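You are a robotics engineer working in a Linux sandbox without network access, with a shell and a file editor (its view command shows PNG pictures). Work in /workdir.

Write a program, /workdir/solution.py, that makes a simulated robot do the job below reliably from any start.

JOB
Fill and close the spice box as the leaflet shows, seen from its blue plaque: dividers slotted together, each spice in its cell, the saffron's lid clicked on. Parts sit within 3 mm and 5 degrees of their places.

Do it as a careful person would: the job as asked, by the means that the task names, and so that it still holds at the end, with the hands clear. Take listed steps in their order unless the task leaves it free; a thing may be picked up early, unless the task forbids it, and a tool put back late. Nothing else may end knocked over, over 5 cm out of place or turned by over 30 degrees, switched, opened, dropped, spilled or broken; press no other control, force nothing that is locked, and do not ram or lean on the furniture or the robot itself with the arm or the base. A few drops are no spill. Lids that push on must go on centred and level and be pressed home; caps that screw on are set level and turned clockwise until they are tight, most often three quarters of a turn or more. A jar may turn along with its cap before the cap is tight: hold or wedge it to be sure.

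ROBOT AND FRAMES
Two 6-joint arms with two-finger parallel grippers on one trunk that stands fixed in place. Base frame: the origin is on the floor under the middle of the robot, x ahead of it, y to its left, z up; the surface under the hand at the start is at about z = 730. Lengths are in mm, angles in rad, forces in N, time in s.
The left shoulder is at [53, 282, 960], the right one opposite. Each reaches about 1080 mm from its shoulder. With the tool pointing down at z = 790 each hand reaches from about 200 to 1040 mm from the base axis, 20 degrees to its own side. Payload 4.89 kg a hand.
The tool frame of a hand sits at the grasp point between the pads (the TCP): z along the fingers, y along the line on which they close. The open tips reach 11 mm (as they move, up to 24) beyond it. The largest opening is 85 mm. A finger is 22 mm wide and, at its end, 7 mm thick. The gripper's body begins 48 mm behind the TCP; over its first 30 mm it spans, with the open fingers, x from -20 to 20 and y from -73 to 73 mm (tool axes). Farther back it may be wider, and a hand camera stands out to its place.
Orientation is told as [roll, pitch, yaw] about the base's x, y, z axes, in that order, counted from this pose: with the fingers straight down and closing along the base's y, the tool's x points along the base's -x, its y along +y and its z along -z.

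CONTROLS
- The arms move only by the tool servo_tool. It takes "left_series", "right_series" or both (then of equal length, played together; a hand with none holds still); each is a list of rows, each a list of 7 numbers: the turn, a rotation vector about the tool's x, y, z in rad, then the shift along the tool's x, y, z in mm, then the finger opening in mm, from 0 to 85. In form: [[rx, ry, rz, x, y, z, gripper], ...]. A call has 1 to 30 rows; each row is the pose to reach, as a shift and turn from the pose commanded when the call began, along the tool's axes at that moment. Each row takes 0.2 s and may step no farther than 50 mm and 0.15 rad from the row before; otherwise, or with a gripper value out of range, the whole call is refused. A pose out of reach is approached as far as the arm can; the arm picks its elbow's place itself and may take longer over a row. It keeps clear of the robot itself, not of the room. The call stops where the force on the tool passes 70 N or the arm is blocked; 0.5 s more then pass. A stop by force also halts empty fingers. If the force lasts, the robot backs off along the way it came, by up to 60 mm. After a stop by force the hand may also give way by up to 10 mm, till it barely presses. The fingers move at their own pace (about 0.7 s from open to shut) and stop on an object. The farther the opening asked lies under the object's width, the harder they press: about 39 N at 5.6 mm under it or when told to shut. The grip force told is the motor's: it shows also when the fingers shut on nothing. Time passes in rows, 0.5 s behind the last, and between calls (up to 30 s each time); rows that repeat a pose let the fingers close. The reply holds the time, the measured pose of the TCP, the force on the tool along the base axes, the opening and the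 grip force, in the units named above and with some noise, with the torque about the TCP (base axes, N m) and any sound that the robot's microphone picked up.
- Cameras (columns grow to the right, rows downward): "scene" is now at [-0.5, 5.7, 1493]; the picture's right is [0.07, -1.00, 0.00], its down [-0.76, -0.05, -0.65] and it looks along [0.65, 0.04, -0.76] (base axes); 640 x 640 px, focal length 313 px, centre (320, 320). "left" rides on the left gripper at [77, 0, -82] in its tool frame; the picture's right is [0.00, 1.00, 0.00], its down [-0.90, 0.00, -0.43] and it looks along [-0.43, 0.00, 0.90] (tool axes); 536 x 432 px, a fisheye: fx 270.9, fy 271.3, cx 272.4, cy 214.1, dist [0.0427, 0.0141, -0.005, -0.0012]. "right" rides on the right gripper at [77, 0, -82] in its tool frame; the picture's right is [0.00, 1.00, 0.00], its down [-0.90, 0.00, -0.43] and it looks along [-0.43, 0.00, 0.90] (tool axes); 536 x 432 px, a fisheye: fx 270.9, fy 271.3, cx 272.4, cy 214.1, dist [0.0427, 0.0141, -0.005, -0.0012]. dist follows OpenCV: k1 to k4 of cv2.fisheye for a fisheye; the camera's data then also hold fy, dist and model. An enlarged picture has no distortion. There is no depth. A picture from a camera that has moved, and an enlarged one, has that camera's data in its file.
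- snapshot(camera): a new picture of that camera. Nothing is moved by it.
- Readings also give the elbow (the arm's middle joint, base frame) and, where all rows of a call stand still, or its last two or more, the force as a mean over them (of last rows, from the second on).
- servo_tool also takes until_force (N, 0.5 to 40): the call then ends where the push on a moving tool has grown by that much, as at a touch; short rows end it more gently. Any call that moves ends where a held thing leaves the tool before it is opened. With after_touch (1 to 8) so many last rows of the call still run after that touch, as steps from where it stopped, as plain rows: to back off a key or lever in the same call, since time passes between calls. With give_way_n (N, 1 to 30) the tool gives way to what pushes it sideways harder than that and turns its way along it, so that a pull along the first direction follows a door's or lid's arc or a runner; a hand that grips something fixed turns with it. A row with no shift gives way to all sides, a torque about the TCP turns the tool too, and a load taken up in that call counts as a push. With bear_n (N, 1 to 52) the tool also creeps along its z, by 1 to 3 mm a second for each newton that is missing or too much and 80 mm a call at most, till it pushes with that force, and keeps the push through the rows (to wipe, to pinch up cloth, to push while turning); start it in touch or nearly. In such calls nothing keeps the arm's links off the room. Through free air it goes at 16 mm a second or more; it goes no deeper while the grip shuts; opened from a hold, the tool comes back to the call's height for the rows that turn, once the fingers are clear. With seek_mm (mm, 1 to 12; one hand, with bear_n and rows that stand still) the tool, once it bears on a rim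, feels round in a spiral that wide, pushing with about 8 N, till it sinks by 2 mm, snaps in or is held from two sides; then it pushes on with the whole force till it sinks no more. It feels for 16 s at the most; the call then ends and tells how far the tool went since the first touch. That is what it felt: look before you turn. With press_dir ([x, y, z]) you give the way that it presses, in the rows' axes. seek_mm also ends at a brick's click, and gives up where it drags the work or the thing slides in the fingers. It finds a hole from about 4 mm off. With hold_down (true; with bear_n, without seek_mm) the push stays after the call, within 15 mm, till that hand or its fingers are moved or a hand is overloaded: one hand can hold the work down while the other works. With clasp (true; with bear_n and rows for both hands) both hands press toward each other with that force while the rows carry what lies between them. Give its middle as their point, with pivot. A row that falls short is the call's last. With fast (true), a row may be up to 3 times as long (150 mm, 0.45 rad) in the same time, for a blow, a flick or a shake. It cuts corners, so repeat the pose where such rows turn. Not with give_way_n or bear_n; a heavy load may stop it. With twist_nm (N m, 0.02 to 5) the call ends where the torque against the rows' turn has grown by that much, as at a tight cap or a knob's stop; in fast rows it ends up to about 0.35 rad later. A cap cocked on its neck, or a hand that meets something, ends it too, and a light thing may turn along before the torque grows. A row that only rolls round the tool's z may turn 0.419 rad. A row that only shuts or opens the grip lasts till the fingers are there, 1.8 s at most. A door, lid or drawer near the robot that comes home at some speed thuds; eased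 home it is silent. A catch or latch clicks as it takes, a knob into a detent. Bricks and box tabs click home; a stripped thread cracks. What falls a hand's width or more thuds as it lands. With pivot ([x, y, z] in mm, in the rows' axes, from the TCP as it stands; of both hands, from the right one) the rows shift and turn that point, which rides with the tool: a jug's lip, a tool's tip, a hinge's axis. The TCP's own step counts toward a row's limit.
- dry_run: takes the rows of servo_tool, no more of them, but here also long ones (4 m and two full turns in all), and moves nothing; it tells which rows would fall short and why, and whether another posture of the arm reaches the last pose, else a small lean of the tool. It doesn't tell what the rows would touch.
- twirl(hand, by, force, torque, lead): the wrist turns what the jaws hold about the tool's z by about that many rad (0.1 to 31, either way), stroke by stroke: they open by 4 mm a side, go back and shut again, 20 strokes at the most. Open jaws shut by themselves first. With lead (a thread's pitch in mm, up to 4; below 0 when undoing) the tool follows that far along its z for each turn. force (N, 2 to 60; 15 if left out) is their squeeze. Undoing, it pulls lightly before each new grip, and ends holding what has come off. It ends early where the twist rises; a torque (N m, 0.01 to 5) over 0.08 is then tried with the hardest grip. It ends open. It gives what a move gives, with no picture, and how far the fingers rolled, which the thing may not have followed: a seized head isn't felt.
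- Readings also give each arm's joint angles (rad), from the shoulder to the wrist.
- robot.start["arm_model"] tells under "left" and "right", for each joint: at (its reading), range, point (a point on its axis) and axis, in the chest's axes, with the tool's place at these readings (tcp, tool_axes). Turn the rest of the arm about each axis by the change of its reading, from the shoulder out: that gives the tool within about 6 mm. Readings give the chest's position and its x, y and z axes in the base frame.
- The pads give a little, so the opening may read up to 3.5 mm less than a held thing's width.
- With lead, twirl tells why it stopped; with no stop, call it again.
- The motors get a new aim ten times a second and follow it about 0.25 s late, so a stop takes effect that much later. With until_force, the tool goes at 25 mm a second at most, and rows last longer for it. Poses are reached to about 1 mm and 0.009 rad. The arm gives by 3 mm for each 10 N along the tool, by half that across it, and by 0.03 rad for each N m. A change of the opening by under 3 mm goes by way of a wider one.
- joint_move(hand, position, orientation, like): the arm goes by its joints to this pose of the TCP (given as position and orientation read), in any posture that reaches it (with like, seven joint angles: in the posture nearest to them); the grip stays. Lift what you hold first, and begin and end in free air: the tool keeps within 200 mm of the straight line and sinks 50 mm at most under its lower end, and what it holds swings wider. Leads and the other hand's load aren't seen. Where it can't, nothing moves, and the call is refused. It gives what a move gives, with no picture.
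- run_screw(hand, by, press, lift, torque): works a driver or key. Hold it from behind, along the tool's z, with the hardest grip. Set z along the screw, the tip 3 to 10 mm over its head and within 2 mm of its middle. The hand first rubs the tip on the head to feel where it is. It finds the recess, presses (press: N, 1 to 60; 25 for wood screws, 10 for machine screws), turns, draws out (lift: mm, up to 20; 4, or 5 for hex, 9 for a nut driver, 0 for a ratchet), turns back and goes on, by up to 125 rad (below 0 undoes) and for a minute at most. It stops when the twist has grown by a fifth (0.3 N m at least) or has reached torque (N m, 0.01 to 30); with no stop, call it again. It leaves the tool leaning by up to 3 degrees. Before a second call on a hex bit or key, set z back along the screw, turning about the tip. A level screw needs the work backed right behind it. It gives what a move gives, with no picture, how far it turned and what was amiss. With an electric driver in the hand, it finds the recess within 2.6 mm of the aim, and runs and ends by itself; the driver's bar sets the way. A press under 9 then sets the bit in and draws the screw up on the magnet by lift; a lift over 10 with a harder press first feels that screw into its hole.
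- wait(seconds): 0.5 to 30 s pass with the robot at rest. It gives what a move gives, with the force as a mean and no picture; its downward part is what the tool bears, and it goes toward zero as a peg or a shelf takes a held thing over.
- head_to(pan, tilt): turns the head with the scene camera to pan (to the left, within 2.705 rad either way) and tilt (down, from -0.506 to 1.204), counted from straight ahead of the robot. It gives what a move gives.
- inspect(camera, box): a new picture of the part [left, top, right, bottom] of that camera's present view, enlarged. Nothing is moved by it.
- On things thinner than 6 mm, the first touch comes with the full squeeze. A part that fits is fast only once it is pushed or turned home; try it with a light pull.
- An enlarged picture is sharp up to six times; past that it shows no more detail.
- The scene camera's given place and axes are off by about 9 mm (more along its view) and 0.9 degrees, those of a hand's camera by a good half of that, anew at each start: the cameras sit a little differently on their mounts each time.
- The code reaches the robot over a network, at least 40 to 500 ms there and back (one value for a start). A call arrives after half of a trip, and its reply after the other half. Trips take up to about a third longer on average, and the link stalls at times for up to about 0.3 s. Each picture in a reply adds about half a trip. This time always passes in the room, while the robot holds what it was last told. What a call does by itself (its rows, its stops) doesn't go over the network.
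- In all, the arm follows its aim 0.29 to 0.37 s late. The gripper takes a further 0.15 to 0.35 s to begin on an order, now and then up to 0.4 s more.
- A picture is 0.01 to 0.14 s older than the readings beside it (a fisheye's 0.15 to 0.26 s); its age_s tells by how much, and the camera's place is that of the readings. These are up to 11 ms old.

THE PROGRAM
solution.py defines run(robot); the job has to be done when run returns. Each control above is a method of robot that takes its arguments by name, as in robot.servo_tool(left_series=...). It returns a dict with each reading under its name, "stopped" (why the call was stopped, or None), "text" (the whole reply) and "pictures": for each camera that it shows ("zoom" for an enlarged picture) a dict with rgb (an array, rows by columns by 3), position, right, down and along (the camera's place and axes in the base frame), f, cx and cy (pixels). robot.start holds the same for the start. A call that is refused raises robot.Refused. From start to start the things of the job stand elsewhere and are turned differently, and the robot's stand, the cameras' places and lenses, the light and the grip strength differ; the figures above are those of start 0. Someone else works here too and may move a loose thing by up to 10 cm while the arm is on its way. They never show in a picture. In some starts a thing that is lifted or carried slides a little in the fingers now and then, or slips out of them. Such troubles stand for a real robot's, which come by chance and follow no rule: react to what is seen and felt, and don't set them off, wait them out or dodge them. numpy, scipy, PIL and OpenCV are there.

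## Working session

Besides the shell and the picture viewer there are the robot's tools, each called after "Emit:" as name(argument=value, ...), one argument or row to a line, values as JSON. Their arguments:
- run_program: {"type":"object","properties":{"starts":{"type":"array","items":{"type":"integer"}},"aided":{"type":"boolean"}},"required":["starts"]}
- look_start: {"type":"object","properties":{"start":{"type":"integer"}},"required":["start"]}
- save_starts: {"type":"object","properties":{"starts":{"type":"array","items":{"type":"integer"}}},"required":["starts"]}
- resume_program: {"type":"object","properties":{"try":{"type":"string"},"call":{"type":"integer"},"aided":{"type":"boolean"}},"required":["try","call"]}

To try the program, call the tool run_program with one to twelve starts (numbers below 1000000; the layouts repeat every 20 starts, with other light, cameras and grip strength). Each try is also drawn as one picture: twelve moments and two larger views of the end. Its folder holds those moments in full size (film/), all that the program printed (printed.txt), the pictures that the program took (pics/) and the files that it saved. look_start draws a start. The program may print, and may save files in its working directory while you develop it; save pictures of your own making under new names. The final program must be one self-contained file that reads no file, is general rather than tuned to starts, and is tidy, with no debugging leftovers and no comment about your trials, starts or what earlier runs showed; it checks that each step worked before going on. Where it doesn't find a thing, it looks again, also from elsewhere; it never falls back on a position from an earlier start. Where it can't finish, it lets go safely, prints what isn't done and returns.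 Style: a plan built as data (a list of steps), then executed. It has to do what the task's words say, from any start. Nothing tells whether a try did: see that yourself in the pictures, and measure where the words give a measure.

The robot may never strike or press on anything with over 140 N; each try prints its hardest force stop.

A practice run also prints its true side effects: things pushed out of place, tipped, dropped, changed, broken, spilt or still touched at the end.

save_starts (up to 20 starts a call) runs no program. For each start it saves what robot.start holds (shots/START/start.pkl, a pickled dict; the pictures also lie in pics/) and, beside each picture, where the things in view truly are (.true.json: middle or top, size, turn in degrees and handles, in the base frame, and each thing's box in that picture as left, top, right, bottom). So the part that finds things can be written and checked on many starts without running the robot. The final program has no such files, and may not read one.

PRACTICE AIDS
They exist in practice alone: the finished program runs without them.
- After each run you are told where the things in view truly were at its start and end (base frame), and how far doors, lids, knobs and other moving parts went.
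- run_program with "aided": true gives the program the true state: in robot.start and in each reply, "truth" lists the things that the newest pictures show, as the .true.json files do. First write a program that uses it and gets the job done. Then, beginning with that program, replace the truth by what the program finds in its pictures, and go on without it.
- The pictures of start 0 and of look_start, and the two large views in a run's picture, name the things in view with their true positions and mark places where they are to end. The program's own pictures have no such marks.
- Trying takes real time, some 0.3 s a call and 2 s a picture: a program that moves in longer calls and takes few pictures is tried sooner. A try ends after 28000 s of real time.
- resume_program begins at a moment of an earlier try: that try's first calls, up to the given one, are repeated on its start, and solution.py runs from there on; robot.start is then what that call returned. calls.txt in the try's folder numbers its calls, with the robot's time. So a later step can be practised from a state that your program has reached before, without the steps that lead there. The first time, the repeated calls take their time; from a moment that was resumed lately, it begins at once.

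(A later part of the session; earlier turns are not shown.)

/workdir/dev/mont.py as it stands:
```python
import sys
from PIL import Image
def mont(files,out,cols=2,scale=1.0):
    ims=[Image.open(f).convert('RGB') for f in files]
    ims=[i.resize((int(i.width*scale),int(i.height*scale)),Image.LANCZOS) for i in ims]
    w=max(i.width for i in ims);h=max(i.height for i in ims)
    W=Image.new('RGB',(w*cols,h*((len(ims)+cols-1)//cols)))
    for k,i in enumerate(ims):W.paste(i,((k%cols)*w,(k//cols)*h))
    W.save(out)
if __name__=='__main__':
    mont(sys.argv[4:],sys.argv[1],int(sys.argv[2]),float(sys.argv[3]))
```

```bash
cd /workdir && cat src/c_find.py
```

```text
# ---------------------------------------------------------------- finding the parts

Disc = namedtuple("Disc", "shade radius high wide depth")  # depth: how far down the fingers take it
DISCS = {name: Disc(seen, CUP_RIM, CUP_HIGH, CUP_WIDE, 13.0) for name, seen in {
    "turmeric": (0.25, 1.22, -0.27), "chilli": (0.94, 0.13, -0.70), "cumin": (0.25, 0.35, -0.81),
    "cardamom": (-0.25, 0.59, -0.60), "saffron": (0.69, 0.71, -0.41), "salt": (0.0, 0.0, 0.14),
    "nigella": (0.01, -0.03, -1.12), "rose": (0.61, -0.28, -0.26), "sumac": (0.43, -0.33, -0.88)}.items()}
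DISCS["cap"] = Disc((0.61, 0.77, -0.40), CAP_RADIUS, CAP_HIGH, 2 * CAP_RADIUS, 9.0)
BOX_PROFILE = ((BOX_HALF, 0.3), (BOX_HALF, BOX_WALL - TABLE), (LIP_HALF, BOX_TOP - TABLE))
LID_PROFILE = ((LID_HALF, 0.3), (LID_HALF, LID_HIGH))
DIVIDER_PASSES = ((1.8, any_change, 0.02), (0.8, any_change, 0.02))
WOOD_PASSES = ((7.0, off_wood, 0.08), (3.0, off_wood, 0.08), (1.2, brightness, 0.06), (0.8, brightness, 0.06))


def square_outline(view, foot, axes, profile, gap=0.0):
    """The silhouette of a square, stepped part; gap leaves out the middle of the side at -x."""
    eye = (view.at - foot) @ axes
    spread = np.linspace(-88, 88, 36)
    points, along, outward = [], [], []
    for side in range(4):
        normal, tangent = heading(side * np.pi / 2), heading((side + 1) * np.pi / 2)
        half, height = max(profile, key=lambda step: (step[0] - eye @ normal) / (eye[2] - step[1]))
        steps = spread[np.abs(spread) > gap] if side == 2 else spread
        points.append(half * normal + height * UP + steps[:, None] * tangent)
        along.append(np.tile(tangent, (len(steps), 1)))
        outward.append(np.tile(normal, (len(steps), 1)))
    points, along, outward = (np.concatenate(part) @ axes.T for part in (points, along, outward))
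    return foot + points, along, outward


def box_outline(view, box):
    return square_outline(view, at_height(box, TABLE), turn(box[2] * UP), BOX_PROFILE, PLAQUE_HALF + 8)


def lid_outline(view, lid):
    return square_outline(view, at_height(lid, TABLE), turn(lid[2] * UP), LID_PROFILE)


def support(marks):
    """The share of an outline's visible points that lie on an edge."""
    return sum(edge.sum() for _, edge in marks) / max(sum(seen.sum() for seen, _ in marks), 1)


def fit_square(views, outline, guess):
    """The box or its lid near a guess, as x, y and yaw; None unless enough of it shows."""
    place, marks = fit_outline(views, outline, guess, WOOD_PASSES)
    facing = np.concatenate([outline(view, place)[2][edge] @ heading(place[2])
                             for view, (_, edge) in zip(views, marks)])
    sides = min((np.abs(facing) > 0.5).sum(), (np.abs(facing) < 0.5).sum())
    dbg('   square', place, support(marks), sides)
    return place if support(marks) > 0.5 and sides >= 10 else None


def fit_lid(views, top, axes):
    """The lid, which may lean, near a guess: the middle of its top and its axes; or None."""
    def placed(change):
        return top + change[:3], turn(change[3:]) @ axes

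    def outline(view, change):
        middle, turned = placed(change)
        return square_outline(view, middle - LID_HIGH * turned[:, 2], turned, LID_PROFILE)

    change, marks = fit_outline(views, outline, np.zeros(6), ((12.0, off_wood, 0.08),) + WOOD_PASSES,
                                lambda change: change * [0.05, 0.05, 0.05, 10, 10, 2])
    dbg('   lid', change, support(marks))
    return placed(change) if support(marks) > 0.6 else None


def find_square(views, middle, half, is_lid):
    """Roughly where the box or its lid is, as x, y and yaw (of any of its sides); else None."""
    grid = Grid(middle, np.add(half, 140), BOX_WALL, 3.0)
    wood, weight = grid.blend(views, red_wood)
    seen = weight > 0.003
    best, best_yaw = np.full(wood.shape, -1.0), np.zeros(wood.shape)
    for yaw in np.radians(np.arange(0, 90, 3)):
        ring = np.maximum(*np.abs(grid.kernel(160, yaw)))
        rim, around, inside = (
            average(wood * seen, mask) / np.maximum(average(seen, mask), 0.55)
            for mask in ((ring > 86) & (ring < 99), (ring > 104) & (ring < 116), (ring > 30) & (ring < 70)))
        score = rim - 0.7 * around - (ramp(inside, 0.1, 0.4) if is_lid else ramp(inside, 0.25, 0.05))
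        best_yaw[score > best] = yaw
        best = np.maximum(best, score)
    for cell in grid.peaks(best, 100, 0.45, 1):
        return np.array([*grid.points[cell][:2], best_yaw[cell]])
    return None


def face_plaque(views, box):
    """The box with its yaw set to the gaze of someone in front of the plaque; None if unclear."""
    blue = []
    for quarter in range(4):
        ahead, left = heading(box[2] + quarter * np.pi / 2), heading(box[2] + (quarter + 1) * np.pi / 2)
        depth, side = np.meshgrid(np.arange(88.0, 112.0), np.arange(-20.0, 21.0, 4), indexing="ij")
        points = at_height(box, BOX_WALL) - depth[..., None] * ahead + side[..., None] * left
        blue.append(sum((blueness(view.colours(points)) * view.sees(points)).mean(1).sum() for view in views))
    second, first = np.argsort(blue)[-2:]
    if blue[first] < 1.5 or blue[second] > 0.4 * blue[first]:
        return None
    return np.array([box[0], box[1], wrap(box[2] + first * np.pi / 2)])


def pale_wood(colour):
    red, yellow, light = np.moveaxis(shade(colour), -1, 0)
    return ramp(yellow, 0.08, 0.2) * ramp(red - yellow, 0.1, 0.0) * ramp(light, -0.85, -0.45)


def darkness(colour):
    return ramp(brightness(colour), 0.62, 0.3)


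def find_rack(views, middle, half):
    """Roughly where the full rack is: x, y and the heading from its dark to its pale dividers."""
    grid = Grid(middle, np.add(half, 120), RACK_TOP, 2.0)
    pale, dark, filled = (grid.blend(views, feature)[0] for feature in (
        pale_wood, darkness, lambda colour: np.maximum(darkness(colour), ramp(warmth(colour), 0.05, 0.12))))
    best, best_yaw = np.full(pale.shape, -1.0), np.zeros(pale.shape)
    for yaw in np.radians(np.arange(0, 180, 3)):
        across, along = grid.kernel(130, yaw)
        bar = np.abs(along) < DIVIDER_HALF
        ends = (np.abs(np.abs(along) - DIVIDER_HALF - 14) < 6) & (np.abs(across) < 50)
        clutter = average(filled, ends)
        for way in (1, -1):
            def near(slots, way=way, across=across, bar=bar):
                return bar & (np.min([np.abs(way * across - RACK_PITCH * k) for k in slots], 0) < 3.5)
            ridges = average(pale, near((0.5, 1.5)) * 3.0 - near((0.0, 1.0, 2.0)) * 2.0) * 2
            score = np.minimum(ridges, 0.5) + 0.5 * average(dark, near((-0.5, -1.5))) - 0.5 * clutter
            best_yaw[score > best] = yaw + (way < 0) * np.pi
            best = np.maximum(best, score)
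    for cell in grid.peaks(best, 100, 0.3, 1):
        return np.array([*grid.points[cell][:2], wrap(best_yaw[cell])])
    return None


def roundness(views, grid, radius):
    """For each cell, how well the pictures show a circle of this radius around it (up to 1)."""
    x, y = grid.kernel(radius + 4)
    ring = np.exp(-0.5 * ((np.hypot(x, y) - radius) / 1.3) ** 2)
    angle = 2 * np.arctan2(y, x)
    total, weights = 0.0, 1e-3
    for view in views:
        seen = view.sees(grid.points, 4.0)
        image = cv2.GaussianBlur(np.sqrt(view.colours(grid.points)).astype(np.float32), (0, 0), 0.7)
        down, right = (np.gradient(image, grid.step, axis=k) for k in (0, 1))
        xx, yy, xy = (cv2.GaussianBlur((a * b).sum(-1), (0, 0), 0.8)
                      for a, b in ((down, down), (right, right), (down, right)))
        energy = (xx + yy + 0.018 ** 2) / np.maximum(seen, 1e-6)
        score = (average((xx - yy) / energy, ring * np.cos(angle))
                 + average(2 * xy / energy, ring * np.sin(angle))) * 2 / np.pi
        weight = (average(seen, ring) > 0.97) * unit(grid.points - view.at)[..., 2] ** 4
        total, weights = total + score * weight, weights + weight
    return total / weights


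def disc_shade(views, place):
    """The shade of the disc at a place, from the view that looks most steeply on it."""
    points = Grid(place, 11, place[2], 2.0).points
    clear = [view for view in views if view.sees(points).all()]
    if not clear:
        return np.full(3, 9.0)
    view = min(clear, key=lambda view: unit(place - view.at)[2])
    return shade(np.median(view.colours(points).reshape(-1, 3), 0))


def has_shade(seen, disc):
    """Whether a shade is that of a disc, and no other spice's is clearly nearer."""
    def gap(other):
        return np.linalg.norm(np.subtract(seen, other.shade) * [1.0, 1.0, 0.45])

    return gap(disc) < min(0.3, min(map(gap, DISCS.values())) + 0.12)


def round_places(views, middle, half, z, radius):
    """Where circles show at one height: a list of (roundness, place, shade), the roundest first."""
    grid = Grid(middle, np.add(half, radius + 6), z, 1.25)
    score = roundness(views, grid, radius)
    return [(score[cell], grid.points[cell], disc_shade(views, grid.points[cell]))
            for cell in grid.peaks(score, 60, 0.3, 40)]


def circle_outline(_, circle):
    angles = np.linspace(0, 2 * np.pi, 72, endpoint=False)
    outward = np.stack([np.cos(angles), np.sin(angles), 0 * angles], 1)
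    return circle[:3] + circle[3] * outward, np.cross(UP, outward), outward


def fit_disc(views, place, disc):
    """The middle of a disc's upper face, or None; its height is measured if there are several views."""
    ring = circle_outline(None, np.append(place, disc.radius))[0]
    clear = sorted((view for view in views if view.sees(ring).mean() > 0.8),
                   key=lambda view: unit(place - view.at)[2])[:3]
    if len(clear) < min(len(views), 2):
        return None
    stiff = 0.05 if len(views) > 1 else 30.0
    circle, marks = fit_outline(clear, circle_outline, [*place, disc.radius],
                                ((3.0, any_change, 0.03), (1.2, any_change, 0.03)),
                                lambda circle: [stiff * (circle[2] - place[2])])
    shares = sorted(support([mark]) for mark in marks)
    dbg('   disc', circle, shares)
    return circle[:3] if abs(circle[3] - disc.radius) < 1.7 and min(shares[-2:]) > 0.45 else None


def find_disc(views, circles, disc):
    """The first of the round places that proves to be this disc; else None."""
    for _, place, seen in circles:
        top = fit_disc(views, place, disc) if has_shade(seen, disc) else None
        if top is not None and abs(top[2] - place[2]) < 7:
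            return at_height(top, TABLE + disc.high) if abs(top[2] - TABLE - disc.high) < 5 else top
    return None


def divider_outline(top, axes, thick=DIVIDER_THICK):
    """The edges of a divider's upper face, which runs along the x of its axes."""
    steps = np.concatenate([np.linspace(-87, -35, 14), np.linspace(-24, 24, 12), np.linspace(35, 87, 14)])
    x, y = np.eye(3)[:2]
    points, along, outward = [], [], []
    for way in (1, -1):
        points += [step * x + way * thick / 2 * y for step in steps]
        along += [x] * len(steps)
        outward += [way * y] * len(steps)
    for way in (1, -1):
        points += [way * DIVIDER_HALF * x + step * y for step in np.linspace(-1.2, 1.2, 5)]
        along += [y] * 5
        outward += [way * x] * 5
    return top + np.array(points) @ axes.T, np.array(along) @ axes.T, np.array(outward) @ axes.T


def find_divider(view, guess, z, reach=11.0):
    """A standing divider near a guess (x, y, yaw), from a view along it: x, y, yaw and z; or None."""
    def edges(middle, yaw, steps, offsets, axis):
        points = middle + steps[:, None, None] * heading(yaw) + offsets[:, None] * heading(yaw + np.pi / 2)
        slope = gaussian_filter1d(any_change(view.colours(points)), 2.0, axis=axis, order=1)
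        return ramp(np.linalg.norm(slope, axis=-1) * view.sees(points), 0.002, 0.012)

    offsets, width = np.arange(-reach - 4, reach + 4.1, 0.25), int(4 * DIVIDER_THICK)
    lines = []
    for yaw in guess[2] + np.radians(np.arange(-6, 6.1, 0.4)):
        rise = edges(at_height(guess, z), yaw, np.arange(-84.0, 85.0, 2.0), offsets, 1).mean(0)
        pair = np.sqrt(rise[:-width] * rise[width:])
        lines.append((pair.max(), yaw, offsets[pair.argmax()] + DIVIDER_THICK / 2))
    score, yaw, aside = max(lines)
    middle = at_height(guess, z) + aside * heading(yaw + np.pi / 2)
    steps = np.arange(-135.0, 135.1, 0.25)
    sides = edges(middle, yaw, steps, np.arange(-5, 5.1, 0.25), 1)
    sides = np.minimum(sides[:, 7:14].max(1), sides[:, 27:34].max(1))
    ends = maximum_filter(edges(middle, yaw, steps, np.linspace(-1.5, 1.5, 5), 0).mean(1), 9)
    beyond = np.abs(steps) - DIVIDER_HALF
    fits = sum(np.convolve(evidence, mask / mask.sum(), "same") * weight for evidence, mask, weight in (
        (sides, beyond < 0, 2.0), (sides, np.abs(beyond + 6) < 5, 1.0), (sides, np.abs(beyond - 6) < 5, -1.0),
        (ends, np.abs(beyond) < 0.2, 1.0)))
    middle = middle + steps[fits.argmax()] * heading(yaw)
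    place, marks = fit_outline([view], lambda _, p: divider_outline(at_height(p, p[3]), turn(p[2] * UP), p[4]),
                               [*middle[:2], yaw, z, DIVIDER_THICK], DIVIDER_PASSES)
    dbg('divider fit', place, score, fits.max(), support(marks), marks[0][1][-10:].sum())
    return place[:4] if score > 0.5 and fits.max() > 2.4 and support(marks) > 0.5 else None
```

```bash
cd /workdir && cat src/d_hand.py
```

```text
# ---------------------------------------------------------------- the hands

ARM_LENGTH, WRIST_LINK, WRIST_ASIDE, TOOL_LENGTH = 817.0, 100.0, 134.0, 242.0


class Trouble(Exception):
    """A step did not come out as it should."""


def pose(place, yaw, pitch=0.0, roll=0.0):
    return np.array([*place[:3], yaw, pitch, roll], float)


def shifted(start, x=0.0, y=0.0, z=0.0):
    return start + [x, y, z, 0, 0, 0]


class Hand:
    """One arm.  A pose is (x, y, z, yaw, pitch, roll), in the frame that its camera measures in."""

    def __init__(self, robot, side):
        self.robot, self.side = robot, side
        self.lens = robot.start["pictures"][side]
        self.shoulder = np.add(robot.start["chest position"], robot.start["arm_model"][side]["point"][0])
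        self.mount, self.offset = np.zeros(7), np.zeros(3)
        self.note(robot.start)
        self.ordered, self.grip = self.reading.copy(), min(self.opening, 85.0)

    def note(self, reply):
        self.reply = reply
        self.reading = np.array([*reply[f"{self.side}_position"], *reply[f"{self.side}_orientation"][::-1]])
        self.opening = reply[f"{self.side}_width"]
        self.force = np.array(reply[f"{self.side}_contact_force"])
        self.torque = np.array(reply[f"{self.side}_wrist_torque"])

    @property
    def at(self):
        return shifted(self.reading, *self.offset)

    @property
    def aim(self):
        return shifted(self.ordered, *self.offset)

    def bearing(self, place):
        """The heading from the shoulder to a place."""
        return float(np.arctan2(place[1] - self.shoulder[1], place[0] - self.shoulder[0]))

    def slack(self, goal):
        """How much farther the arm could stretch at a pose."""
        fingers = tool_axes(*goal[3:])[:, 2]
        wrist = goal[:3] - TOOL_LENGTH * fingers
        skew = np.arcsin(min(WRIST_ASIDE / apart(wrist, self.shoulder), 1.0))
        plane = self.bearing(wrist) + np.sign(self.shoulder[1]) * skew
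        joint = wrist - WRIST_LINK * unit(np.cross(fingers, heading(plane + np.pi / 2))) - self.shoulder
        return ARM_LENGTH - float(np.hypot(joint @ heading(plane), joint[2]))

    def lookout(self, place, height, yaw, pitch):
        """The pose that puts the camera at a height over a place, or as near to that as it reaches."""
        for back in range(0, 600, 15):
            lean = min(pitch, 0.3 - np.arctan2(back, height - TABLE))
            eye = at_height(place, height) - back * heading(self.bearing(place))
            goal = pose(eye - tool_axes(yaw, lean) @ CAMERA_AT, yaw, lean)
            if self.slack(goal) > 15:
                break
        return goal

    def play(self, poses, grip=None, **options):
        """Run through poses, one to a row; gives why the call was stopped, or None."""
        self.grip = self.grip if grip is None else grip
        path = np.array([self.ordered] + [shifted(step, *-self.offset) for step in poses])
        axes = tool_axes(*path[0, 3:])
        rows = [[*turn_vector(axes.T @ tool_axes(*step[3:])), *(step[:3] - path[0, :3]) @ axes, self.grip]
                for step in path[1:]]
        self.note(self.robot.servo_tool(**{f"{self.side}_series": np.array(rows).tolist()}, **options))
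        stopped = self.reply["stopped"]
        self.ordered = path[-1]
        if stopped:
            fine = np.linspace(path[:-1], path[1:], 21).reshape(-1, 6)
            self.ordered = fine[np.linalg.norm((fine - self.reading) * [1, 1, 1, 100, 100, 100], axis=1).argmin()]
        elif "bear_n" in options:
            self.ordered = self.ordered.copy()
            self.ordered[2] = self.reading[2]
        if np.linalg.norm((self.ordered - self.reading) * [1, 1, 1, 100, 100, 100]) > 6:
            self.ordered = self.reading.copy()
        dbg('   play', self.side, len(poses), options, stopped and (stopped[:17] + ' touch' if 'as much as' in stopped else stopped), self.at, self.force, self.torque, self.opening, sound(self.reply))
        return stopped

    def line(self, goal, step, grip=None, rest=3, **options):
        """Go straight to a pose in rows of at most step mm, then rest; gives why it stopped, or None."""
        start = self.aim
        count = max(np.linalg.norm(goal[:3] - start[:3]) / step, np.linalg.norm(goal[3:] - start[3:]) / 0.13)
        shares = np.linspace(0, 1, int(count) + 2)[1:]
        if step > 10 and len(shares) > 1:
            shares = np.concatenate([[shares[0] / 3], shares[:-1], [1 - shares[0] / 3, 1.0]])
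        poses = [start + share * (goal - start) for share in shares] + [goal] * rest
        size = 30 if np.abs(goal[3:] - start[3:]).sum() < 2.8 else 20
        for first in range(0, len(poses), size):
            stopped = self.play(poses[first:first + size], grip, **options)
            if stopped:
                return stopped
        return None

    def move(self, goal, step=40.0, grip=None, rest=3):
        stopped = self.line(goal, step, grip, rest)
        if stopped or np.linalg.norm(self.at[:3] - goal[:3]) > 8:
            raise Trouble(f"the {self.side} hand did not get to its place ({stopped})")

    def settle(self, goal):
        """Take out the small error that a move leaves."""
        for _ in range(2):
            error = goal - self.at
            if np.abs(error * [1, 1, 0.3, 110, 60, 60]).max() < 0.65:
                break
            self.play([self.aim + 0.8 * error] * 3)

    def touch(self, goal, force, step):
        """Go towards a pose until something pushes back; tells whether it did."""
        stopped = self.line(goal, step, rest=0, until_force=force)
        if stopped and "as much as was asked" not in stopped:
            raise Trouble(f"the {self.side} hand was stopped ({stopped})")
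        return bool(stopped)

    def rise(self, z, step=25.0):
        if self.aim[2] < z - 2:
            self.move(pose(at_height(self.aim, z), *self.aim[3:]), step, rest=0)

    def travel(self, goal, clear, step=40.0, grip=None):
        """Go to a pose, crossing over at no less than the clear height."""
        self.rise(clear)
        if goal[2] < clear - 2:
            self.move(pose(at_height(goal, clear), *goal[3:]), step, grip, rest=0)
        self.move(goal, step, grip)

    def set_grip(self, opening):
        self.play([self.aim] * 5, opening)

    def look(self, around=None):
        """A picture: the whole view, or the part that holds the given points, enlarged."""
        if around is None:
            picture = self.robot.snapshot(camera=self.side)["pictures"][self.side]
        else:
            axes = tool_axes(*self.reading[3:])
            right, down, along = (axes @ CAMERA_AXES).T
            blind = View({**self.lens, "position": self.reading[:3] + axes @ CAMERA_AT,
                          "right": right, "down": down, "along": along}, self.opening, self.mount)
            pixels = blind.project(np.reshape(around, (-1, 3)))
            size = np.array(self.lens["rgb"].shape[1::-1])
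            low = np.clip(pixels.min(0) - 8, 0, size - 60)
            high = np.clip(pixels.max(0) + 8, low + 50, size - 1)
            picture = self.robot.inspect(camera=self.side, box=[int(v) for v in (*low, *high)])["pictures"]["zoom"]
        view = View(picture, self.opening, self.mount)
        gap = view.tool_at - self.reading[:3] - self.offset
        if np.linalg.norm(gap) < 3:
            self.offset = self.offset + 0.25 * gap
        return view


def cube(middle, half):
    return np.asarray(middle[:3]) + np.array(np.meshgrid(*[[-1, 1]] * 3)).T.reshape(-1, 3) * half
```

```bash
cd /workdir && cat src/e_job.py; cat dev/build.py dev/harness.py dev/lib.py dev/show.py
```

```text
# ---------------------------------------------------------------- the job

CLEAR = TABLE + 130.0
PARKED = {"left": pose((470, 470, 1060), 0.0), "right": pose((470, -450, 1060), 0.0)}
SURVEY = {"left": ((450, 290), (620, 290), (790, 290)), "right": ((400, -90), (590, -90), (780, -200))}
CALIBRATION_VIEWS = (  # the camera's shift ahead and its height over the box, the tool's yaw and pitch
    (0, 260, 0.0, 0.3), (0, 230, 1.45, 0.3), (0, 300, 0.7, 0.0), (-130, 250, 0.0, -0.2),
    (0, 190, -0.6, 0.2), (0, 230, -1.45, 0.3))


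class Job:
    def __init__(self, robot):
        self.left, self.right = Hand(robot, "left"), Hand(robot, "right")
        self.busy = self.right
        self.box = self.rack = self.lid = None
        self.discs = {}

    def use(self, hand):
        if hand is not self.busy:
            park(self.busy)
        self.busy = hand
        return hand

    def cell(self, ahead, left, z):
        return at_height(self.box, z) + turn(self.box[2] * UP) @ [ahead, left, 0.0]


def park(hand):
    hand.travel(PARKED[hand.side], TABLE + 250, grip=85.0)


def scan(hand, spots, height=TABLE + 400):
    views = []
    for spot in spots:
        hand.travel(hand.lookout(spot, height, 0.0, 0.15), CLEAR, grip=85.0)
        views.append(hand.look())
    return views


def calibrate(job, hand):
    views = []
    for ahead, height, yaw, pitch in CALIBRATION_VIEWS:
        hand.travel(hand.lookout(job.box + [ahead, 0, 0], BOX_WALL + height, yaw, pitch), CLEAR, grip=85.0)
        views.append(hand.look())
        if len(views) == 1:
            job.box = find_square(views, job.box, 60, False)

    def outline(view, values):
        view.set_mount(values[3:])
        return square_outline(view, at_height(values, TABLE), turn(values[2] * UP), BOX_PROFILE, gap)

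    spread = np.array([6, 6, 6, 0.012, 0.012, 0.012, 3])
    gap = 0.0
    values, _ = fit_outline(views, outline, [*job.box, *hand.mount], ((15.0, off_wood, 0.08),) + WOOD_PASSES[:2],
                            lambda values: values[3:] / spread)
    values[:3] = face_plaque(views, values[:3])
    gap = PLAQUE_HALF + 8
    values, marks = fit_outline(views, outline, values, WOOD_PASSES[2:], lambda values: 0.3 * values[3:] / spread)
    dbg('calibrate', hand.side, values, [round(support([m]), 2) for m in marks])
    hand.offset = hand.offset + (hand.mount[6] - values[9]) * UP
    job.box, hand.mount = values[:3], values[3:]


def set_up(job):
    hand = job.use(job.left)
    views = scan(hand, SURVEY["left"])
    job.box = find_square(views, (620, 90), (250, 200), False)
    job.lid = find_square(views, (820, 330), (200, 200), True)
    job.rack = find_rack(views, (570, 340), (220, 200))
    dbg('survey', job.box, job.lid, job.rack)
    calibrate(job, hand)
    for view in views:
        view.set_mount(hand.mount)
    hand = job.use(job.right)
    calibrate(job, hand)
    views += scan(hand, SURVEY["right"])
    found = find_discs(views, (630, -85), (400, 390), TABLE + CUP_HIGH, CUP_RIM)
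    for name, wanted in SPICE_SHADES.items():
        job.discs[name] = [place for place, seen, _ in found if shade_gap(seen, wanted) < 0.25]
    found = find_discs(views, (630, -85), (400, 390), TABLE + CAP_HIGH, CAP_RADIUS)
    job.discs["cap"] = [place for place, seen, _ in found if shade_gap(seen, CAP_SHADE) < 0.25]
    for name in job.discs: dbg('discs', name, job.discs[name][:3])


def sight_box(job, view):
    box, marks = fit_outline([view], box_outline, job.box, WOOD_PASSES)
    dbg('box', box, support(marks), marks[0][1].sum())
    job.box = box


def in_tool(hand, place, axes):
    tool = tool_axes(*hand.at[3:])
    return (place - hand.at[:3]) @ tool, tool.T @ axes


def tool_for(place, axes, held, near_yaw):
    """The tool's pose that brings a held thing to a place and turn."""
    tool = axes @ held[1].T
    roll, pitch, yaw = Rotation.from_matrix(tool @ TOOL_DOWN).as_euler("xyz")
    return pose(place - tool @ held[0], near_yaw + wrap(yaw - near_yaw), pitch, roll)


def work_in(hand, goal, free, size, swing=0.006):
    """Lower a held thing to its goal; it meets nothing down to free mm above that."""
    hand.move(shifted(goal, z=free + 3), 10)
    hand.settle(shifted(goal, z=free + 3))
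    base = hand.aim
    for attempt in range(5):
        if attempt == 0 or hand.at[2] < goal[2] + free - 3:
            def down(z, force, step):
                return hand.aim[2] > goal[2] + z and hand.touch(pose(at_height(base, goal[2] + z), *base[3:]), force, step)
            down(free - 4, 3, 1) or down(3, 4, 2) or down(-3, 4, 1)
        dbg('depth', hand.at[2] - goal[2], 'off', hand.at - goal)
        if hand.at[2] < goal[2] + min(free / 3, 10):
            return
        level = pose(at_height(base, hand.aim[2]), *base[3:])
        radius = size * (1 + 0.5 * attempt)
        rows = [level + [*(radius * heading(k * np.pi / 3))[:2], 0, swing * np.sin(k * 0.7), 0, 0] for k in range(12)]
        hand.play(rows + [level] * 2, bear_n=3)
    raise Trouble("it does not go in")


def fit_divider(job, slot, across):
    hand = job.use(job.left)
    guess = np.array([*(at_height(job.rack, 0) + (slot - 1.5) * RACK_PITCH * heading(job.rack[2]))[:2],
                      wrap(job.rack[2] + np.pi / 2, np.pi)])
    for height in (TABLE + 150, TABLE + 130):
        hand.travel(pose(at_height(guess, height), guess[2]), CLEAR, grip=40.0)
        view = hand.look(at_height(guess, RACK_TOP) + np.outer([-115, 115], heading(guess[2])))
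        guess, colour = find_divider(view, guess, RACK_TOP)
    top = at_height(guess, RACK_TOP)
    hand.move(pose(top + 32 * UP, guess[2]), grip=18.0)
    hand.touch(pose(top + 4 * UP, guess[2]), 6, 5)
    hand.set_grip(0.0)
    view = hand.look()
    held = in_tool(hand, top, turn(guess[2] * UP))
    dbg('held', held[0], turn_vector(held[1] @ TOOL_DOWN))
    hand.move(pose(at_height(top, TABLE + 110), guess[2]), 15)
    axis = job.box[2] + (np.pi / 2 if slot < 2 else 0.0)
    yaw = wrap(axis, np.pi)

    def goal(z):
        axis = job.box[2] + (np.pi / 2 if slot < 2 else 0.0)
        place = at_height(job.box, z) + across * GROOVE * heading(axis + np.pi / 2)
        return tool_for(place, turn((yaw + wrap(axis - yaw, np.pi)) * UP), held, yaw)

    hand.move(goal(TABLE + 106), 25)
    sight_box(job, hand.look())
    hand.look(hand.at[:3] + np.array([[100, 0, 4], [10, 0, 4]]) @ tool_axes(*hand.at[3:]).T)
    work_in(hand, goal(BOX_TOP), DIVIDER_HIGH, 0.6)
    hand.set_grip(14.0)
    hand.rise(CLEAR)
    hand.look()


def sight_disc(view, guess, radius, wanted):
    for place, seen, score in find_discs([view], guess, 25, guess[2], radius):
        dbg('disc', place, seen, score)
        if shade_gap(seen, wanted) < 0.25:
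            fitted, marks = fit_outline([view], lambda _, p: circle_outline(at_height(p, guess[2]), np.eye(3), p[2]),
                                        [*place[:2], radius], disc_passes(view, place))
            dbg('disc fit', fitted, support(marks), marks[0][0].sum())
            if abs(fitted[2] - radius) < 1.9:
                return at_height(fitted, guess[2])
    return None


def choose_grip(job, place, target, reach):
    others = [places[0] for places in job.discs.values() if places and apart(places[0], place) > 40]
    options = []
    for hand in (job.left, job.right):
        for lean in (0.0, -0.1, -0.2, -0.3):
            ends = [yaw for yaw in wrap(job.box[2] + np.pi / 4 + np.arange(4) * np.pi / 2)
                    if hand.slack(pose(at_height(target, CLEAR), yaw, lean)) > 15 and abs(yaw - hand.bearing(target)) < 1.7]
            for yaw in np.arange(-1.5, 1.51, 0.15):
                if ends and hand.slack(pose(at_height(place, CLEAR), yaw, lean)) > 15:
                    fingers = place + np.outer([-reach, -30, 30, reach], heading(yaw + np.pi / 2))
                    room = min([apart(finger, other) - 25 for finger in fingers for other in others] + [25])
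                    end = min(ends, key=lambda end: abs(end - yaw))
                    options.append((room + 60 * lean - 3 * abs(yaw) + 3 * (hand is job.busy), hand, yaw, end, lean))
    return max(options, key=lambda option: option[0])[1:]


def pick_disc(job, name, target, radius, wanted, depth, reach):
    for guess in job.discs[name] + job.discs[name]:
        hand, yaw, end, lean = choose_grip(job, guess, target, reach)
        job.use(hand)
        hand.travel(hand.lookout(guess, TABLE + 290, yaw, 0.25), CLEAR, grip=85.0)
        found = [place for place, seen, _ in find_discs([hand.look()], guess, 130, guess[2], radius) if shade_gap(seen, wanted) < 0.25]
        if not found:
            continue
        guess = found[0]
        hand, yaw, end, lean = choose_grip(job, guess, target, reach)
        dbg('pick', name, guess, hand.side, yaw, end, lean)
        job.use(hand)
        hand.travel(pose(at_height(guess, TABLE + 100), yaw, lean), CLEAR, grip=85.0)
        top = sight_disc(hand.look(), guess, radius, wanted)
        if top is not None:
            break
    else:
        raise Trouble("not found")
    width = 2 * radius + 1
    goal = pose(top - depth * UP - fingertip(width) * tool_axes(yaw, lean)[:, 2], yaw, lean)
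    hand.move(shifted(goal, z=TABLE + CUP_HIGH - top[2] + depth + 8), 20, grip=width + 12)
    hand.settle(shifted(goal, z=TABLE + CUP_HIGH - top[2] + depth + 8))
    hand.touch(pose(at_height(hand.aim, goal[2]), *hand.aim[3:]), 4, 4)
    hand.set_grip(0.0)
    hand.look()
    held = in_tool(hand, top, turn(yaw * UP))
    held[0][1] = 0.0
    dbg('held', held[0], turn_vector(held[1] @ TOOL_DOWN))
    hand.rise(CLEAR, 15)
    return hand, held, end


def fit_cup(job, name, ahead, left):
    def target():
        return job.cell(ahead * CELL, left * CELL, BOX_FLOOR + CUP_HIGH)

    hand, held, yaw = pick_disc(job, name, target(), CUP_RIM, SPICE_SHADES[name], 13, 45)
    hand.move(pose(at_height(target(), CLEAR), yaw, hand.aim[4]), 25)
    sight_box(job, hand.look())
    work_in(hand, tool_for(target(), turn(yaw * UP), held, yaw), 46, 1.5, 0.0)
    hand.set_grip(60.0)
    job.discs[name] = []
    hand.rise(CLEAR - 20)
    sight_disc(hand.look(), target(), CUP_RIM, SPICE_SHADES[name])


def fit_cap(job):
    hand, held, yaw = pick_disc(job, "cap", job.cell(0, 0, BOX_TOP), CAP_RADIUS, CAP_SHADE, 9, 70)
    cup = job.cell(0, 0, BOX_FLOOR + CUP_HIGH)
    hand.move(pose(at_height(cup, CLEAR) - 60 * heading(yaw) * -1, yaw, hand.aim[4]), 25)
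    view = hand.look()
    sight_box(job, view)
    cup = sight_disc(hand.look(cube(cup, [35, 35, 0])), job.cell(0, 0, BOX_FLOOR + CUP_HIGH), CUP_RIM, SPICE_SHADES["saffron"])
    hand.look(cube(hand.at[:3] - 15 * UP, [30, 30, 5]))
    goal = tool_for(cup, turn(yaw * UP), held, yaw)
    hand.move(shifted(goal, z=40), 20)
    hand.move(shifted(goal, z=16), 10)
    hand.settle(shifted(goal, z=16))
    hand.look()
    for force in (3, 5, 5, 5, 8, 8):
        hand.touch(pose(at_height(hand.aim, goal[2] - 12), *hand.aim[3:]), force, 1)
        dbg('cap', hand.at - goal)
    hand.look()
    hand.set_grip(66.0)
    hand.rise(CLEAR - 30)
    hand.look()
    hand.set_grip(0.0)
    hand.move(pose(cup + (24.2 + 15) * UP, yaw), 15)
    for force in (3, 10, 10, 10):
        hand.touch(pose(at_height(hand.aim, cup[2] + 10), *hand.aim[3:]), force, 1)
        dbg('press', hand.at[2] - 24.2 - cup[2])
    hand.rise(CLEAR)
    hand.set_grip(85.0)
    hand.look()


def fit_lid(job):
    hand = job.use(job.left)
    hand.travel(hand.lookout(job.box, BOX_WALL + 230, 0.0, 0.25), CLEAR, grip=85.0)
    sight_box(job, hand.look())
    views = []
    for height, yaw, pitch in ((260, 0.0, 0.25), (200, wrap(job.lid[2], np.pi / 2), 0.0)):
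        hand.travel(hand.lookout(job.lid, BOX_WALL + height, yaw, pitch), CLEAR, grip=85.0)
        views.append(hand.look())
        if len(views) == 1:
            job.lid = find_square(views, job.lid, 110, True)
    job.lid, marks = fit_outline(views, lid_outline, job.lid, WOOD_PASSES)
    dbg('lid', job.lid, support(marks))
    yaw = wrap(job.lid[2], np.pi / 2)
    hand.travel(pose(at_height(job.lid, TABLE + 95), yaw), CLEAR, grip=45.0)
    hand.look()
    hand.settle(pose(at_height(job.lid, TABLE + 95), yaw))
    hand.touch(pose(at_height(hand.aim, TABLE + 66), *hand.aim[3:]), 4, 3)
    hand.set_grip(0.0)
    hand.look()
    held = in_tool(hand, at_height(job.lid, TABLE), turn(yaw * UP))
    held[0][1] = 0.0
    hand.rise(TABLE + 150, 15)
    hand.look()
    yaw = wrap(job.box[2], np.pi / 2)
    goal = tool_for(at_height(job.box, BOX_WALL), turn(yaw * UP), held, yaw)
    hand.move(pose(at_height(goal, TABLE + 150), yaw), 20)
    hand.look()
    work_in(hand, goal, 7, 1.0)
    hand.look()
    hand.set_grip(45.0)
    hand.rise(TABLE + 170)
    hand.travel(hand.lookout(job.box, BOX_WALL + 260, 0.0, 0.25), CLEAR, grip=85.0)
    hand.look()
    park(hand)


def run(robot):
    job = Job(robot)
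    set_up(job)
    steps = [(fit_divider, slot, across) for slot, across in enumerate((1, -1, 1, -1))]
    steps += [(fit_cup, *k) for k in (("sumac", 1, -1), ("rose", 1, 0), ("nigella", 1, 1), ("salt", 0, -1), ("saffron", 0, 0),
                              ("cardamom", 0, 1), ("cumin", -1, -1), ("chilli", -1, 0), ("turmeric", -1, 1))]
    steps += [(fit_cap,), (fit_lid,)]
    for action, *args in steps:
        for attempt in range(2):
            dbg('STEP', action.__name__, args, attempt)
            try:
                action(job, *args)
                break
            except (Trouble, TypeError) as trouble:
                print(action.__name__, args, trouble)
                dbg('TROUBLE', trouble)
                hand = job.busy
                at = hand.at
                hand.set_grip(min(hand.opening + 12, 85))
                hand.travel(hand.lookout(at, TABLE + 290, at[3], 0.25), CLEAR, grip=85.0)
                hand.look()
import sys,glob,re
src=''.join(open(f).read() for f in sorted(glob.glob('/workdir/src/*.py')))
if len(sys.argv)>1 and sys.argv[1]=='final':
    src=''.join(l for l in src.splitlines(True) if not l.lstrip().startswith('dbg('))
else:
    src+=open('/workdir/dev/harness.py').read()
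    for f in sys.argv[1:]: src+=open(f).read()
compile(src,'solution.py','exec')
open('/workdir/solution.py','w').write(src)


# ---- dev harness
import pickle as _pickle
np.set_printoptions(suppress=True, linewidth=250, precision=2)
_LOG = []


def _fmt(x):
    if isinstance(x, np.ndarray) and x.ndim == 1 and x.dtype.kind == 'f':
        return '[' + ' '.join(f'{v:.4f}' if abs(v) < 0.1 else f'{v:.3f}' if abs(v) < 4 else f'{v:.2f}' for v in x) + ']'
    if isinstance(x, (float, np.floating)):
        return f'{x:.2f}'
    if isinstance(x, (tuple, list)):
        return '(' + ', '.join(_fmt(v) for v in x) + ')'
    return str(x)


_OUT = []


def dbg(*a):
    line = ' '.join([f'#{len(_LOG) - 1}', *[_fmt(x) for x in a]])
    _OUT.append(line)
    if globals().get('_ECHO'):
        print(line)


def sound(reply):
    known = ('clock', 'left', 'right', 'chest', 'head pan', 'stopped')
    return [l for l in reply['text'].split('\n') if l.strip() and not l.startswith(known)] or ''


def _strip(r):
    r = dict(r)
    r['pictures'] = {k: {a: b for a, b in p.items() if a != 'rgb'} for k, p in r.get('pictures', {}).items()}
    return r


class _Rec:
    def __init__(self, robot):
        self._r = robot
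        self.start = robot.start
        self.Refused = robot.Refused
        _LOG.append(('start', {}, _strip(robot.start)))

    def __getattr__(self, name):
        def call(**kw):
            try:
                r = getattr(self._r, name)(**kw)
            except self.Refused as e:
                _LOG.append((name, kw, str(e)))
                raise
            _LOG.append((name, kw, _strip(r)))
            return r
        return call


_run = run


def run(robot):
    try:
        _run(_Rec(robot))
    finally:
        if type(robot).__name__ != 'Replay':
            _pickle.dump(_LOG, open('log.pkl', 'wb'))
            open('dbg.txt', 'w').write('\n'.join(_OUT) + '\n')
import glob,pickle,numpy as np,cv2
def load(parts='abcd'):
    src=''.join(open(f).read() for f in sorted(glob.glob('/workdir/src/*.py')) if f.split('/')[-1][0] in parts)
    return src
def thing(t,name): return [x for x in t if x['name']==name]
def getlog(d):
    L=pickle.load(open(d+'/log.pkl','rb'));return L
def getpic(d,L,i,cam=None):
    r=L[i][2];k=cam or list(r['pictures'])[0];p=dict(r['pictures'][k])
    p['rgb']=cv2.imread(picfile(d,L,i,k))[...,::-1].copy();return p
def picfile(d,L,i,k=None):
    k=k or list(L[i][2]['pictures'])[0]
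    files=sorted(glob.glob(f'{d}/pics/*_{k}.png'),key=lambda f:int(f.split('/')[-1].split('_')[0]))
    n=sum(1 for e in L[:i] if isinstance(e[2],dict) and k in e[2]['pictures'])
    return files[n]
class Replay:
    replay=True
    class Refused(Exception):pass
    def __init__(s,d):
        s.d=d;s.L=getlog(d);s.i=0;s.start=s.get(0)
    def get(s,i):
        r=dict(s.L[i][2]);r['pictures']={k:getpic(s.d,s.L,i,k) for k in r['pictures']};return r
    def __getattr__(s,name):
        def call(**kw):
            s.i+=1
            if s.i>=len(s.L) or s.L[s.i][0]!=name: raise SystemExit(f'replay diverged at {s.i}: {name}')
            return s.get(s.i)
        return call
def dbg(*a): print(*a)
import re
def mounts(d):
    M={}
    for l in open(d+'/dbg.txt'):
        m=re.match(r'#\d+ calibrate (\w+) \[(.*?)\]',l)
        if m: M[m.group(1)]=np.array(m.group(2).split(),float)[3:]
    return M
def vec(l,k=0): return np.array(re.findall(r'\[(.*?)\]',l)[k].split(),float)
def lines(d,key): return [(int(l.split()[0][1:]),l.rstrip()) for l in open(d+'/dbg.txt') if key in l]
def getview(G,d,L,i):
    side=L[i][1]['camera'];j=i
    while not isinstance(L[j][2],dict) or f'{side}_width' not in L[j][2]: j-=1
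    return G['View'](getpic(d,L,i),L[j][2][f'{side}_width'],mounts(d).get(side,np.zeros(7)))
def env(parts='abcd'):
    G={'dbg':lambda *a:None};exec(load(parts),G);return G
np.set_printoptions(suppress=True,linewidth=200,precision=2)
import sys
sys.path.insert(0,'/workdir/dev')
from lib import *
from mont import mont
d=sys.argv[1];L=getlog(d)
cols=int(sys.argv[2]);sc=float(sys.argv[3])
mont([picfile(d,L,int(i)) for i in sys.argv[4:]],'/workdir/tmp/m.png',cols,sc)
```

View /workdir/start0/pics/000_scene.png

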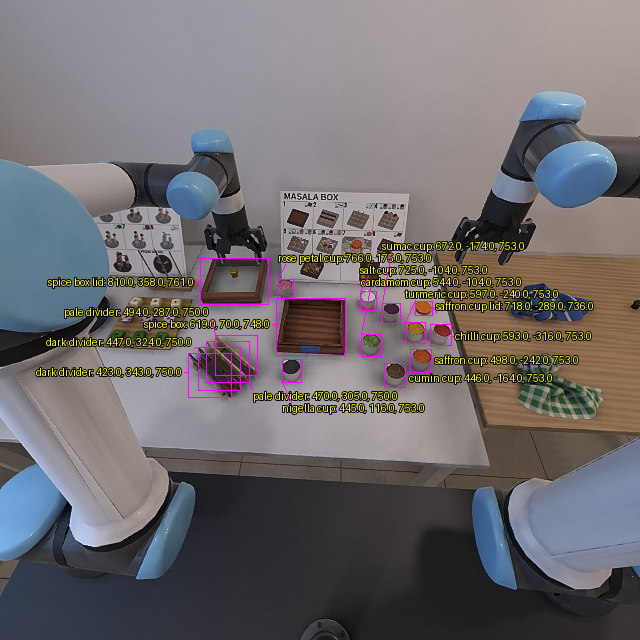

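```bash
cd /workdir && ls runs runs/012_* | head -80; cat dev/t_disc.py dev/t_held.py dev/t_lid.py dev/mont.py; head -c 5000 runs/012_*24*/dbg.txt
```

```text
runs:
002_start0
003_start0
004_start0
005_start0
006_start0
007_start21
007_start22
007_start23
007_start24
007_start25
007_start26
007_start27
007_start28
007_start29
007_start30
007_start31
007_start32
008_start0
009_start0
009_start21
009_start22
010_start0
010_start21
010_start22
011_start0
011_start21
011_start22
011_start23
012_start24
012_start25
012_start26
012_start27
012_start28
012_start29

runs/012_start24:
calls.txt
dbg.txt
film
film.png
log.pkl
pics
printed.txt
solution.py

runs/012_start25:
calls.txt
dbg.txt
film
film.png
log.pkl
pics
printed.txt
solution.py

runs/012_start26:
calls.txt
dbg.txt
film
film.png
log.pkl
pics
printed.txt
solution.py

runs/012_start27:
calls.txt
dbg.txt
film
film.png
log.pkl
pics
printed.txt
solution.py

runs/012_start28:
calls.txt
dbg.txt
film
import sys,time;sys.path.insert(0,'dev')
from lib import *
G=env();globals().update(G)
NM={'rose':'rose petal cup','cap':'saffron cup lid'}
last=[]
G['dbg']=lambda *a:last.append(a)
for d in sorted(glob.glob(sys.argv[1])):
    L=getlog(d);I=[i for i in range(1,45) if L[i][2]['pictures']];I=I[:3]+I[-3:]
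    V=[getview(G,d,L,i) for i in I];T=L[0][2]['truth'];t0=time.time()
    C={k:round_places(V,(630,-85),(420,400),730+k[0],k[1]) for k in {(x.high,x.radius) for x in DISCS.values()}}
    out=[]
    for n,x in DISCS.items():
        last.clear();p=find_disc(V,C[x.high,x.radius],x);t=thing(T,NM.get(n,n+' cup'))[0]
        if p is None or apart(p,t['centre'])>4: out.append(f"\n   {n} BAD {p} {t['centre']} {[(a[1],np.round(a[2],2)) for a in last]}")
        else: a=last[-1];out.append(f"{n[:3]} {apart(p,t['centre']):.0f}/{a[1][2]-730-x.high:.0f}/{a[1][3]:.1f}/{min(a[2][-2:]):.1f}")
    print(d[-7:],f'{time.time()-t0:.0f}s',' '.join(out))
import sys;sys.path.insert(0,'dev')
from lib import *
G=env();globals().update(G)
# truth of the held thing in the tool frame at every picture taken while something is held
for d in sorted(glob.glob(sys.argv[1])):
    L=getlog(d);last={};out=[];prev=None
    for i,(n,kw,r) in enumerate(L):
        if not isinstance(r,dict): continue
        if 'left_position' in r: last=r
        if n=='servo_tool':
            s=[k for k in kw if k.endswith('series')][0];grip=kw[s][-1][6]
            if grip>0: prev=None
            if r['stopped'] and 'left the tool' in r['stopped']: out.append(f'SLIP#{i}')
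        if n=='snapshot' and grip==0:
            side=kw['camera'];p=np.array(last[side+'_position']);A=tool_axes(*last[side+'_orientation'][::-1])
            if last[side+'_width']<2: continue
            T=[t for t in r['truth'] if t['name']!='spice box']
            if not T: continue
            t=min(T,key=lambda t:np.linalg.norm(np.array(t['centre'])-p-25*A[:,2]))
            q=(np.array(t['centre'])-p)@A
            if prev is None: prev=q;out.append(f"\n  #{i} {t['name'][:8]} {np.round(q,1)}" if 'div' in t['name'] else f"|{t['name'][:4]}")
            elif np.abs(q-prev).max()>1.6 or t['tilt']>0: out.append(f"->#{i} {np.round(q-prev,1)} tilt {t['tilt']}");prev=q
    print(d,' '.join(out))
import sys;sys.path.insert(0,'dev')
from lib import *
G=env();globals().update(G)
for d in ('runs/012_start24','runs/012_start26','runs/012_start29'):
    L=getlog(d);i0=lines(d,'STEP fit_lid')[0][0]
    I=[i for i in range(i0+1,len(L)) if L[i][2]['pictures']][1:4]
    V=[getview(G,d,L,i) for i in I];p=vec(lines(d,' lid [')[0][1])
    t=thing(L[I[0]][2]['truth'],'spice box lid')[0]
    def out(v,q): return square_outline(v,at_height(q,730),turn(q[2]*UP),((q[3],.3),(q[3],q[4])))
    q,m=fit_outline(V,out,[*p,99.3,34],WOOD_PASSES)
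    print(q,[round(support([k]),2) for k in m],t['centre'],t['yaw'])
    def out2(v,r):
        a,b,c=square_outline(v,at_height(q,730),turn(q[2]*UP),((r[0],r[1]),));s=np.abs(((a-at_height(q,730))*b).sum(1))<75
        return a[s],b[s],-c[s]
    for r0 in (86,88):
        r,m=fit_outline(V,out2,[r0,q[4]],((3,any_change,.03),(1.2,any_change,.03),(.8,any_change,.03)));print('  inner',r,[round(support([k]),2) for k in m])
    print('  shade',shade(V[0].colours(out(V[0],q)[0]-5*out(V[0],q)[2]).mean(0)))
import sys
from PIL import Image
def mont(files,out,cols=2,scale=1.0):
    ims=[Image.open(f).convert('RGB') for f in files]
    ims=[i.resize((int(i.width*scale),int(i.height*scale)),Image.LANCZOS) for i in ims]
    w=max(i.width for i in ims);h=max(i.height for i in ims)
    W=Image.new('RGB',(w*cols,h*((len(ims)+cols-1)//cols)))
    for k,i in enumerate(ims):W.paste(i,((k%cols)*w,(k//cols)*h))
    W.save(out)
if __name__=='__main__':
    mont(sys.argv[4:],sys.argv[1],int(sys.argv[2]),float(sys.argv[3]))
#1    play right 13 {} None [469.60 -449.40 1060.50 0.0000 0.0000 0.0000] [-0.700 0.300 0.500] [0.0200 0.0100 -0.0200] 85.20 
#2    play left 10 {} None [513.60 290.60 1037.40 0.0000 0.150 0.0000] [-0.300 -0.300 -0.100] [-0.0100 -0.0100 0.0200] 85.40 
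#4    play left 10 {} None [684.22 289.86 1036.94 0.0000 0.150 0.0000] [-1.000 -0.300 0.0000] [0.0200 0.0100 -0.0300] 85.40 
#6    play left 9 {} None [839.45 292.97 1036.97 0.0000 0.150 0.0000] [0.100 -0.600 -0.100] [-0.0100 0.0000 -0.0200] 85.40 
#7 survey [578.00 116.00 1.518] [825.00 359.00 0.157] [488.00 358.00 0.524]
#8    play left 13 {} None [627.30 116.00 919.14 0.0000 0.299 0.0000] [-0.800 0.0000 -0.100] [0.0200 0.0200 -0.0200] 85.40 
#10    play left 17 {} None [585.54 162.58 888.93 1.448 0.298 0.0000] [0.800 0.200 -0.300] [0.0000 0.0100 -0.0100] 85.40 
#12    play left 12 {} None [638.20 163.36 978.51 0.705 0.0050 0.0000] [0.0000 -0.400 0.300] [-0.0200 0.0000 0.0100] 85.40 
#14    play left 11 {} None [541.09 113.31 944.76 -0.0020 -0.199 -0.0020] [0.300 -0.500 1.100] [-0.0200 -0.0300 -0.0100] 85.40 
#16    play left 8 {} None [628.16 79.32 859.88 -0.600 0.200 0.0020] [0.200 -0.700 0.200] [0.0100 -0.0200 0.0000] 85.40 
#17    play left 4 {} None [628.06 80.02 854.88 -0.600 0.199 0.0020] [0.300 0.200 -0.800] [0.0100 0.0100 0.0100] 85.40 
#19    play left 1 {} None [628.10 80.28 859.71 -0.600 0.199 0.0020] [-0.100 0.200 0.700] [-0.0100 -0.0100 -0.0200] 85.40 
#20    play left 12 {} None [584.90 64.58 889.61 -1.445 0.300 0.0000] [0.400 0.400 0.0000] [0.0000 0.0300 0.0400] 85.40 
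#21 calibrate left [572.77 117.96 -0.0247 4.36 -6.75 -0.0586 -0.0069 -0.0029 -0.0081 0.137] (0.97, 0.98, 0.98, 0.97, 1.00, 0.98)
#22    play left 6 {} None [584.46 64.72 979.07 -1.445 0.300 0.0000] [-0.400 0.400 -0.400] [-0.0100 0.0000 0.0000] 85.40 
#23    play left 17 {} None [469.36 469.72 1060.17 0.0020 -0.0020 0.0040] [0.600 0.0000 -0.700] [-0.0400 0.0300 0.0100] 85.40 
#24    play right 21 {} None [622.70 117.60 919.20 0.0020 0.300 0.0000] [-0.100 0.800 -0.300] [0.0300 0.0100 0.0100] 85.20 
#26    play right 17 {} None [582.24 167.90 889.37 1.454 0.304 0.0020] [-0.100 0.0000 -1.200] [-0.0200 0.0500 0.0100] 85.20 
#28    play right 12 {} None [635.59 169.17 978.44 0.704 0.0020 0.0020] [-0.500 -0.600 -1.200] [-0.0100 -0.0300 0.0300] 85.20 
#30    play right 11 {} None [538.73 119.06 945.72 -0.0020 -0.199 -0.0030] [-0.200 0.200 0.0000] [-0.0300 0.0000 -0.0200] 85.20 
#32    play right 8 {} None [626.55 85.25 859.78 -0.604 0.199 -0.0020] [0.400 -0.300 -0.800] [-0.0300 -0.0100 0.0400] 85.20 
#33    play right 4 {} None [626.35 86.25 854.78 -0.604 0.199 -0.0020] [0.200 0.100 -0.400] [-0.0400 -0.0100 0.0100] 85.20 
#35    play right 1 {} None [624.84 86.34 859.94 -0.604 0.199 -0.0020] [-0.800 0.100 -0.200] [-0.0200 0.0000 0.0100] 85.20 
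#36    play right 12 {} None [582.64 70.34 889.34 -1.449 0.302 0.0000] [0.900 1.000 -0.300] [0.0000 -0.0200 0.0200] 85.20 
#37 calibrate right [573.24 119.13 -0.0254 0.0827 -2.055 -8.28 0.0037 -0.0013 -0.0098 -2.025] (0.96, 0.93, 1.00, 0.95, 0.88, 0.98)
#38    play right 17 {} None [464.08 -89.73 1037.31 -0.0040 0.152 -0.0030] [-0.400 0.200 -0.900] [0.0200 -0.0300 -0.0100] 85.20 
#40    play right 10 {} None [654.09 -90.06 1037.33 -0.0040 0.150 -0.0020] [0.0000 -0.400 -0.400] [-0.0100 0.0300 0.0000] 85.20 
#42    play right 11 {} None [829.13 -204.34 1037.97 -0.0040 0.152 -0.0030] [1.000 0.600 0.200] [0.0000 -0.0100 -0.0300] 85.20 
#43 discs turmeric ([610.30 -129.70 776.00])
#43 discs chilli ([522.80 -43.45 776.00])
#43 discs cumin ([335.30 -172.20 776.00], [865.30 -97.20 776.00], [804.05 117.80 776.00])
#43 discs cardamom ([269.05 46.55 776.00])
#43 discs saffron ([721.55 -222.20 776.00])
#43 discs salt ([639.05 -44.70 776.00], [267.80 -313.45 776.00], [731.55 72.80 776.00])
#43 discs nigella ([511.55 -150.95 776.00])
#43 discs rose ([420.30 77.80 776.00])
#43 discs sumac ([527.80 -254.70 776.00])
#43 discs cap ([725.75 49.50 742.00], [720.75 -223.00 742.00])
#43 STEP fit_divider (0, 1) 0
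#44    play right 16 {} None [469.85 -450.11 1059.85 -0.0020 0.0000 0.0000] [0.400 -0.300 0.200] [0.0300 0.0400 0.0100] 85.20 
#45    play left 14 {} None [448.86 335.22 879.97 -1.045 0.0020 -0.0020] [-0.800 0.400 -1.100] [0.0200 0.0100 -0.0100] 40.70 
#46 divider pair (0.98, -1.02, [446.26 333.80 765.00])
#47    play left 7 {} None [464.16 304.14 859.74 -1.024 0.0020 -0.0020] [0.200 -0.200 -0.300] [-0.0100 -0.0100 0.0200] 40.70 
#48 divider pair (0.90, -1.02, [464.28 304.39 765.00])
#49    play left 8 {} None [489.40 262.47 797.00 -1.024 0.0020 -0.0020] [1.000 -0.100 0.300] [0.0000 0.0000 -0.0200] 18.40 
#50    play left 6 {'until_force': 6} None [489.90 262.37 769.00 -1.024 0.0040 -0.0020] [-0.300 0.200 0.300] [-0.0300 -0.0100 -0.0100] 18.40 
#51    play left 5 {} None [490.00 262.27 769.10 -1.024 0.0020 -0.0020] [0.100 0.600 -0.600] [0.0200 -0.0300 0.0300] 4.80 
#52 held [-0.149 0.0854 3.998] [-0.0020 -0.0020 -0.0030]
#53    play left 10 {} None [489.81 261
```

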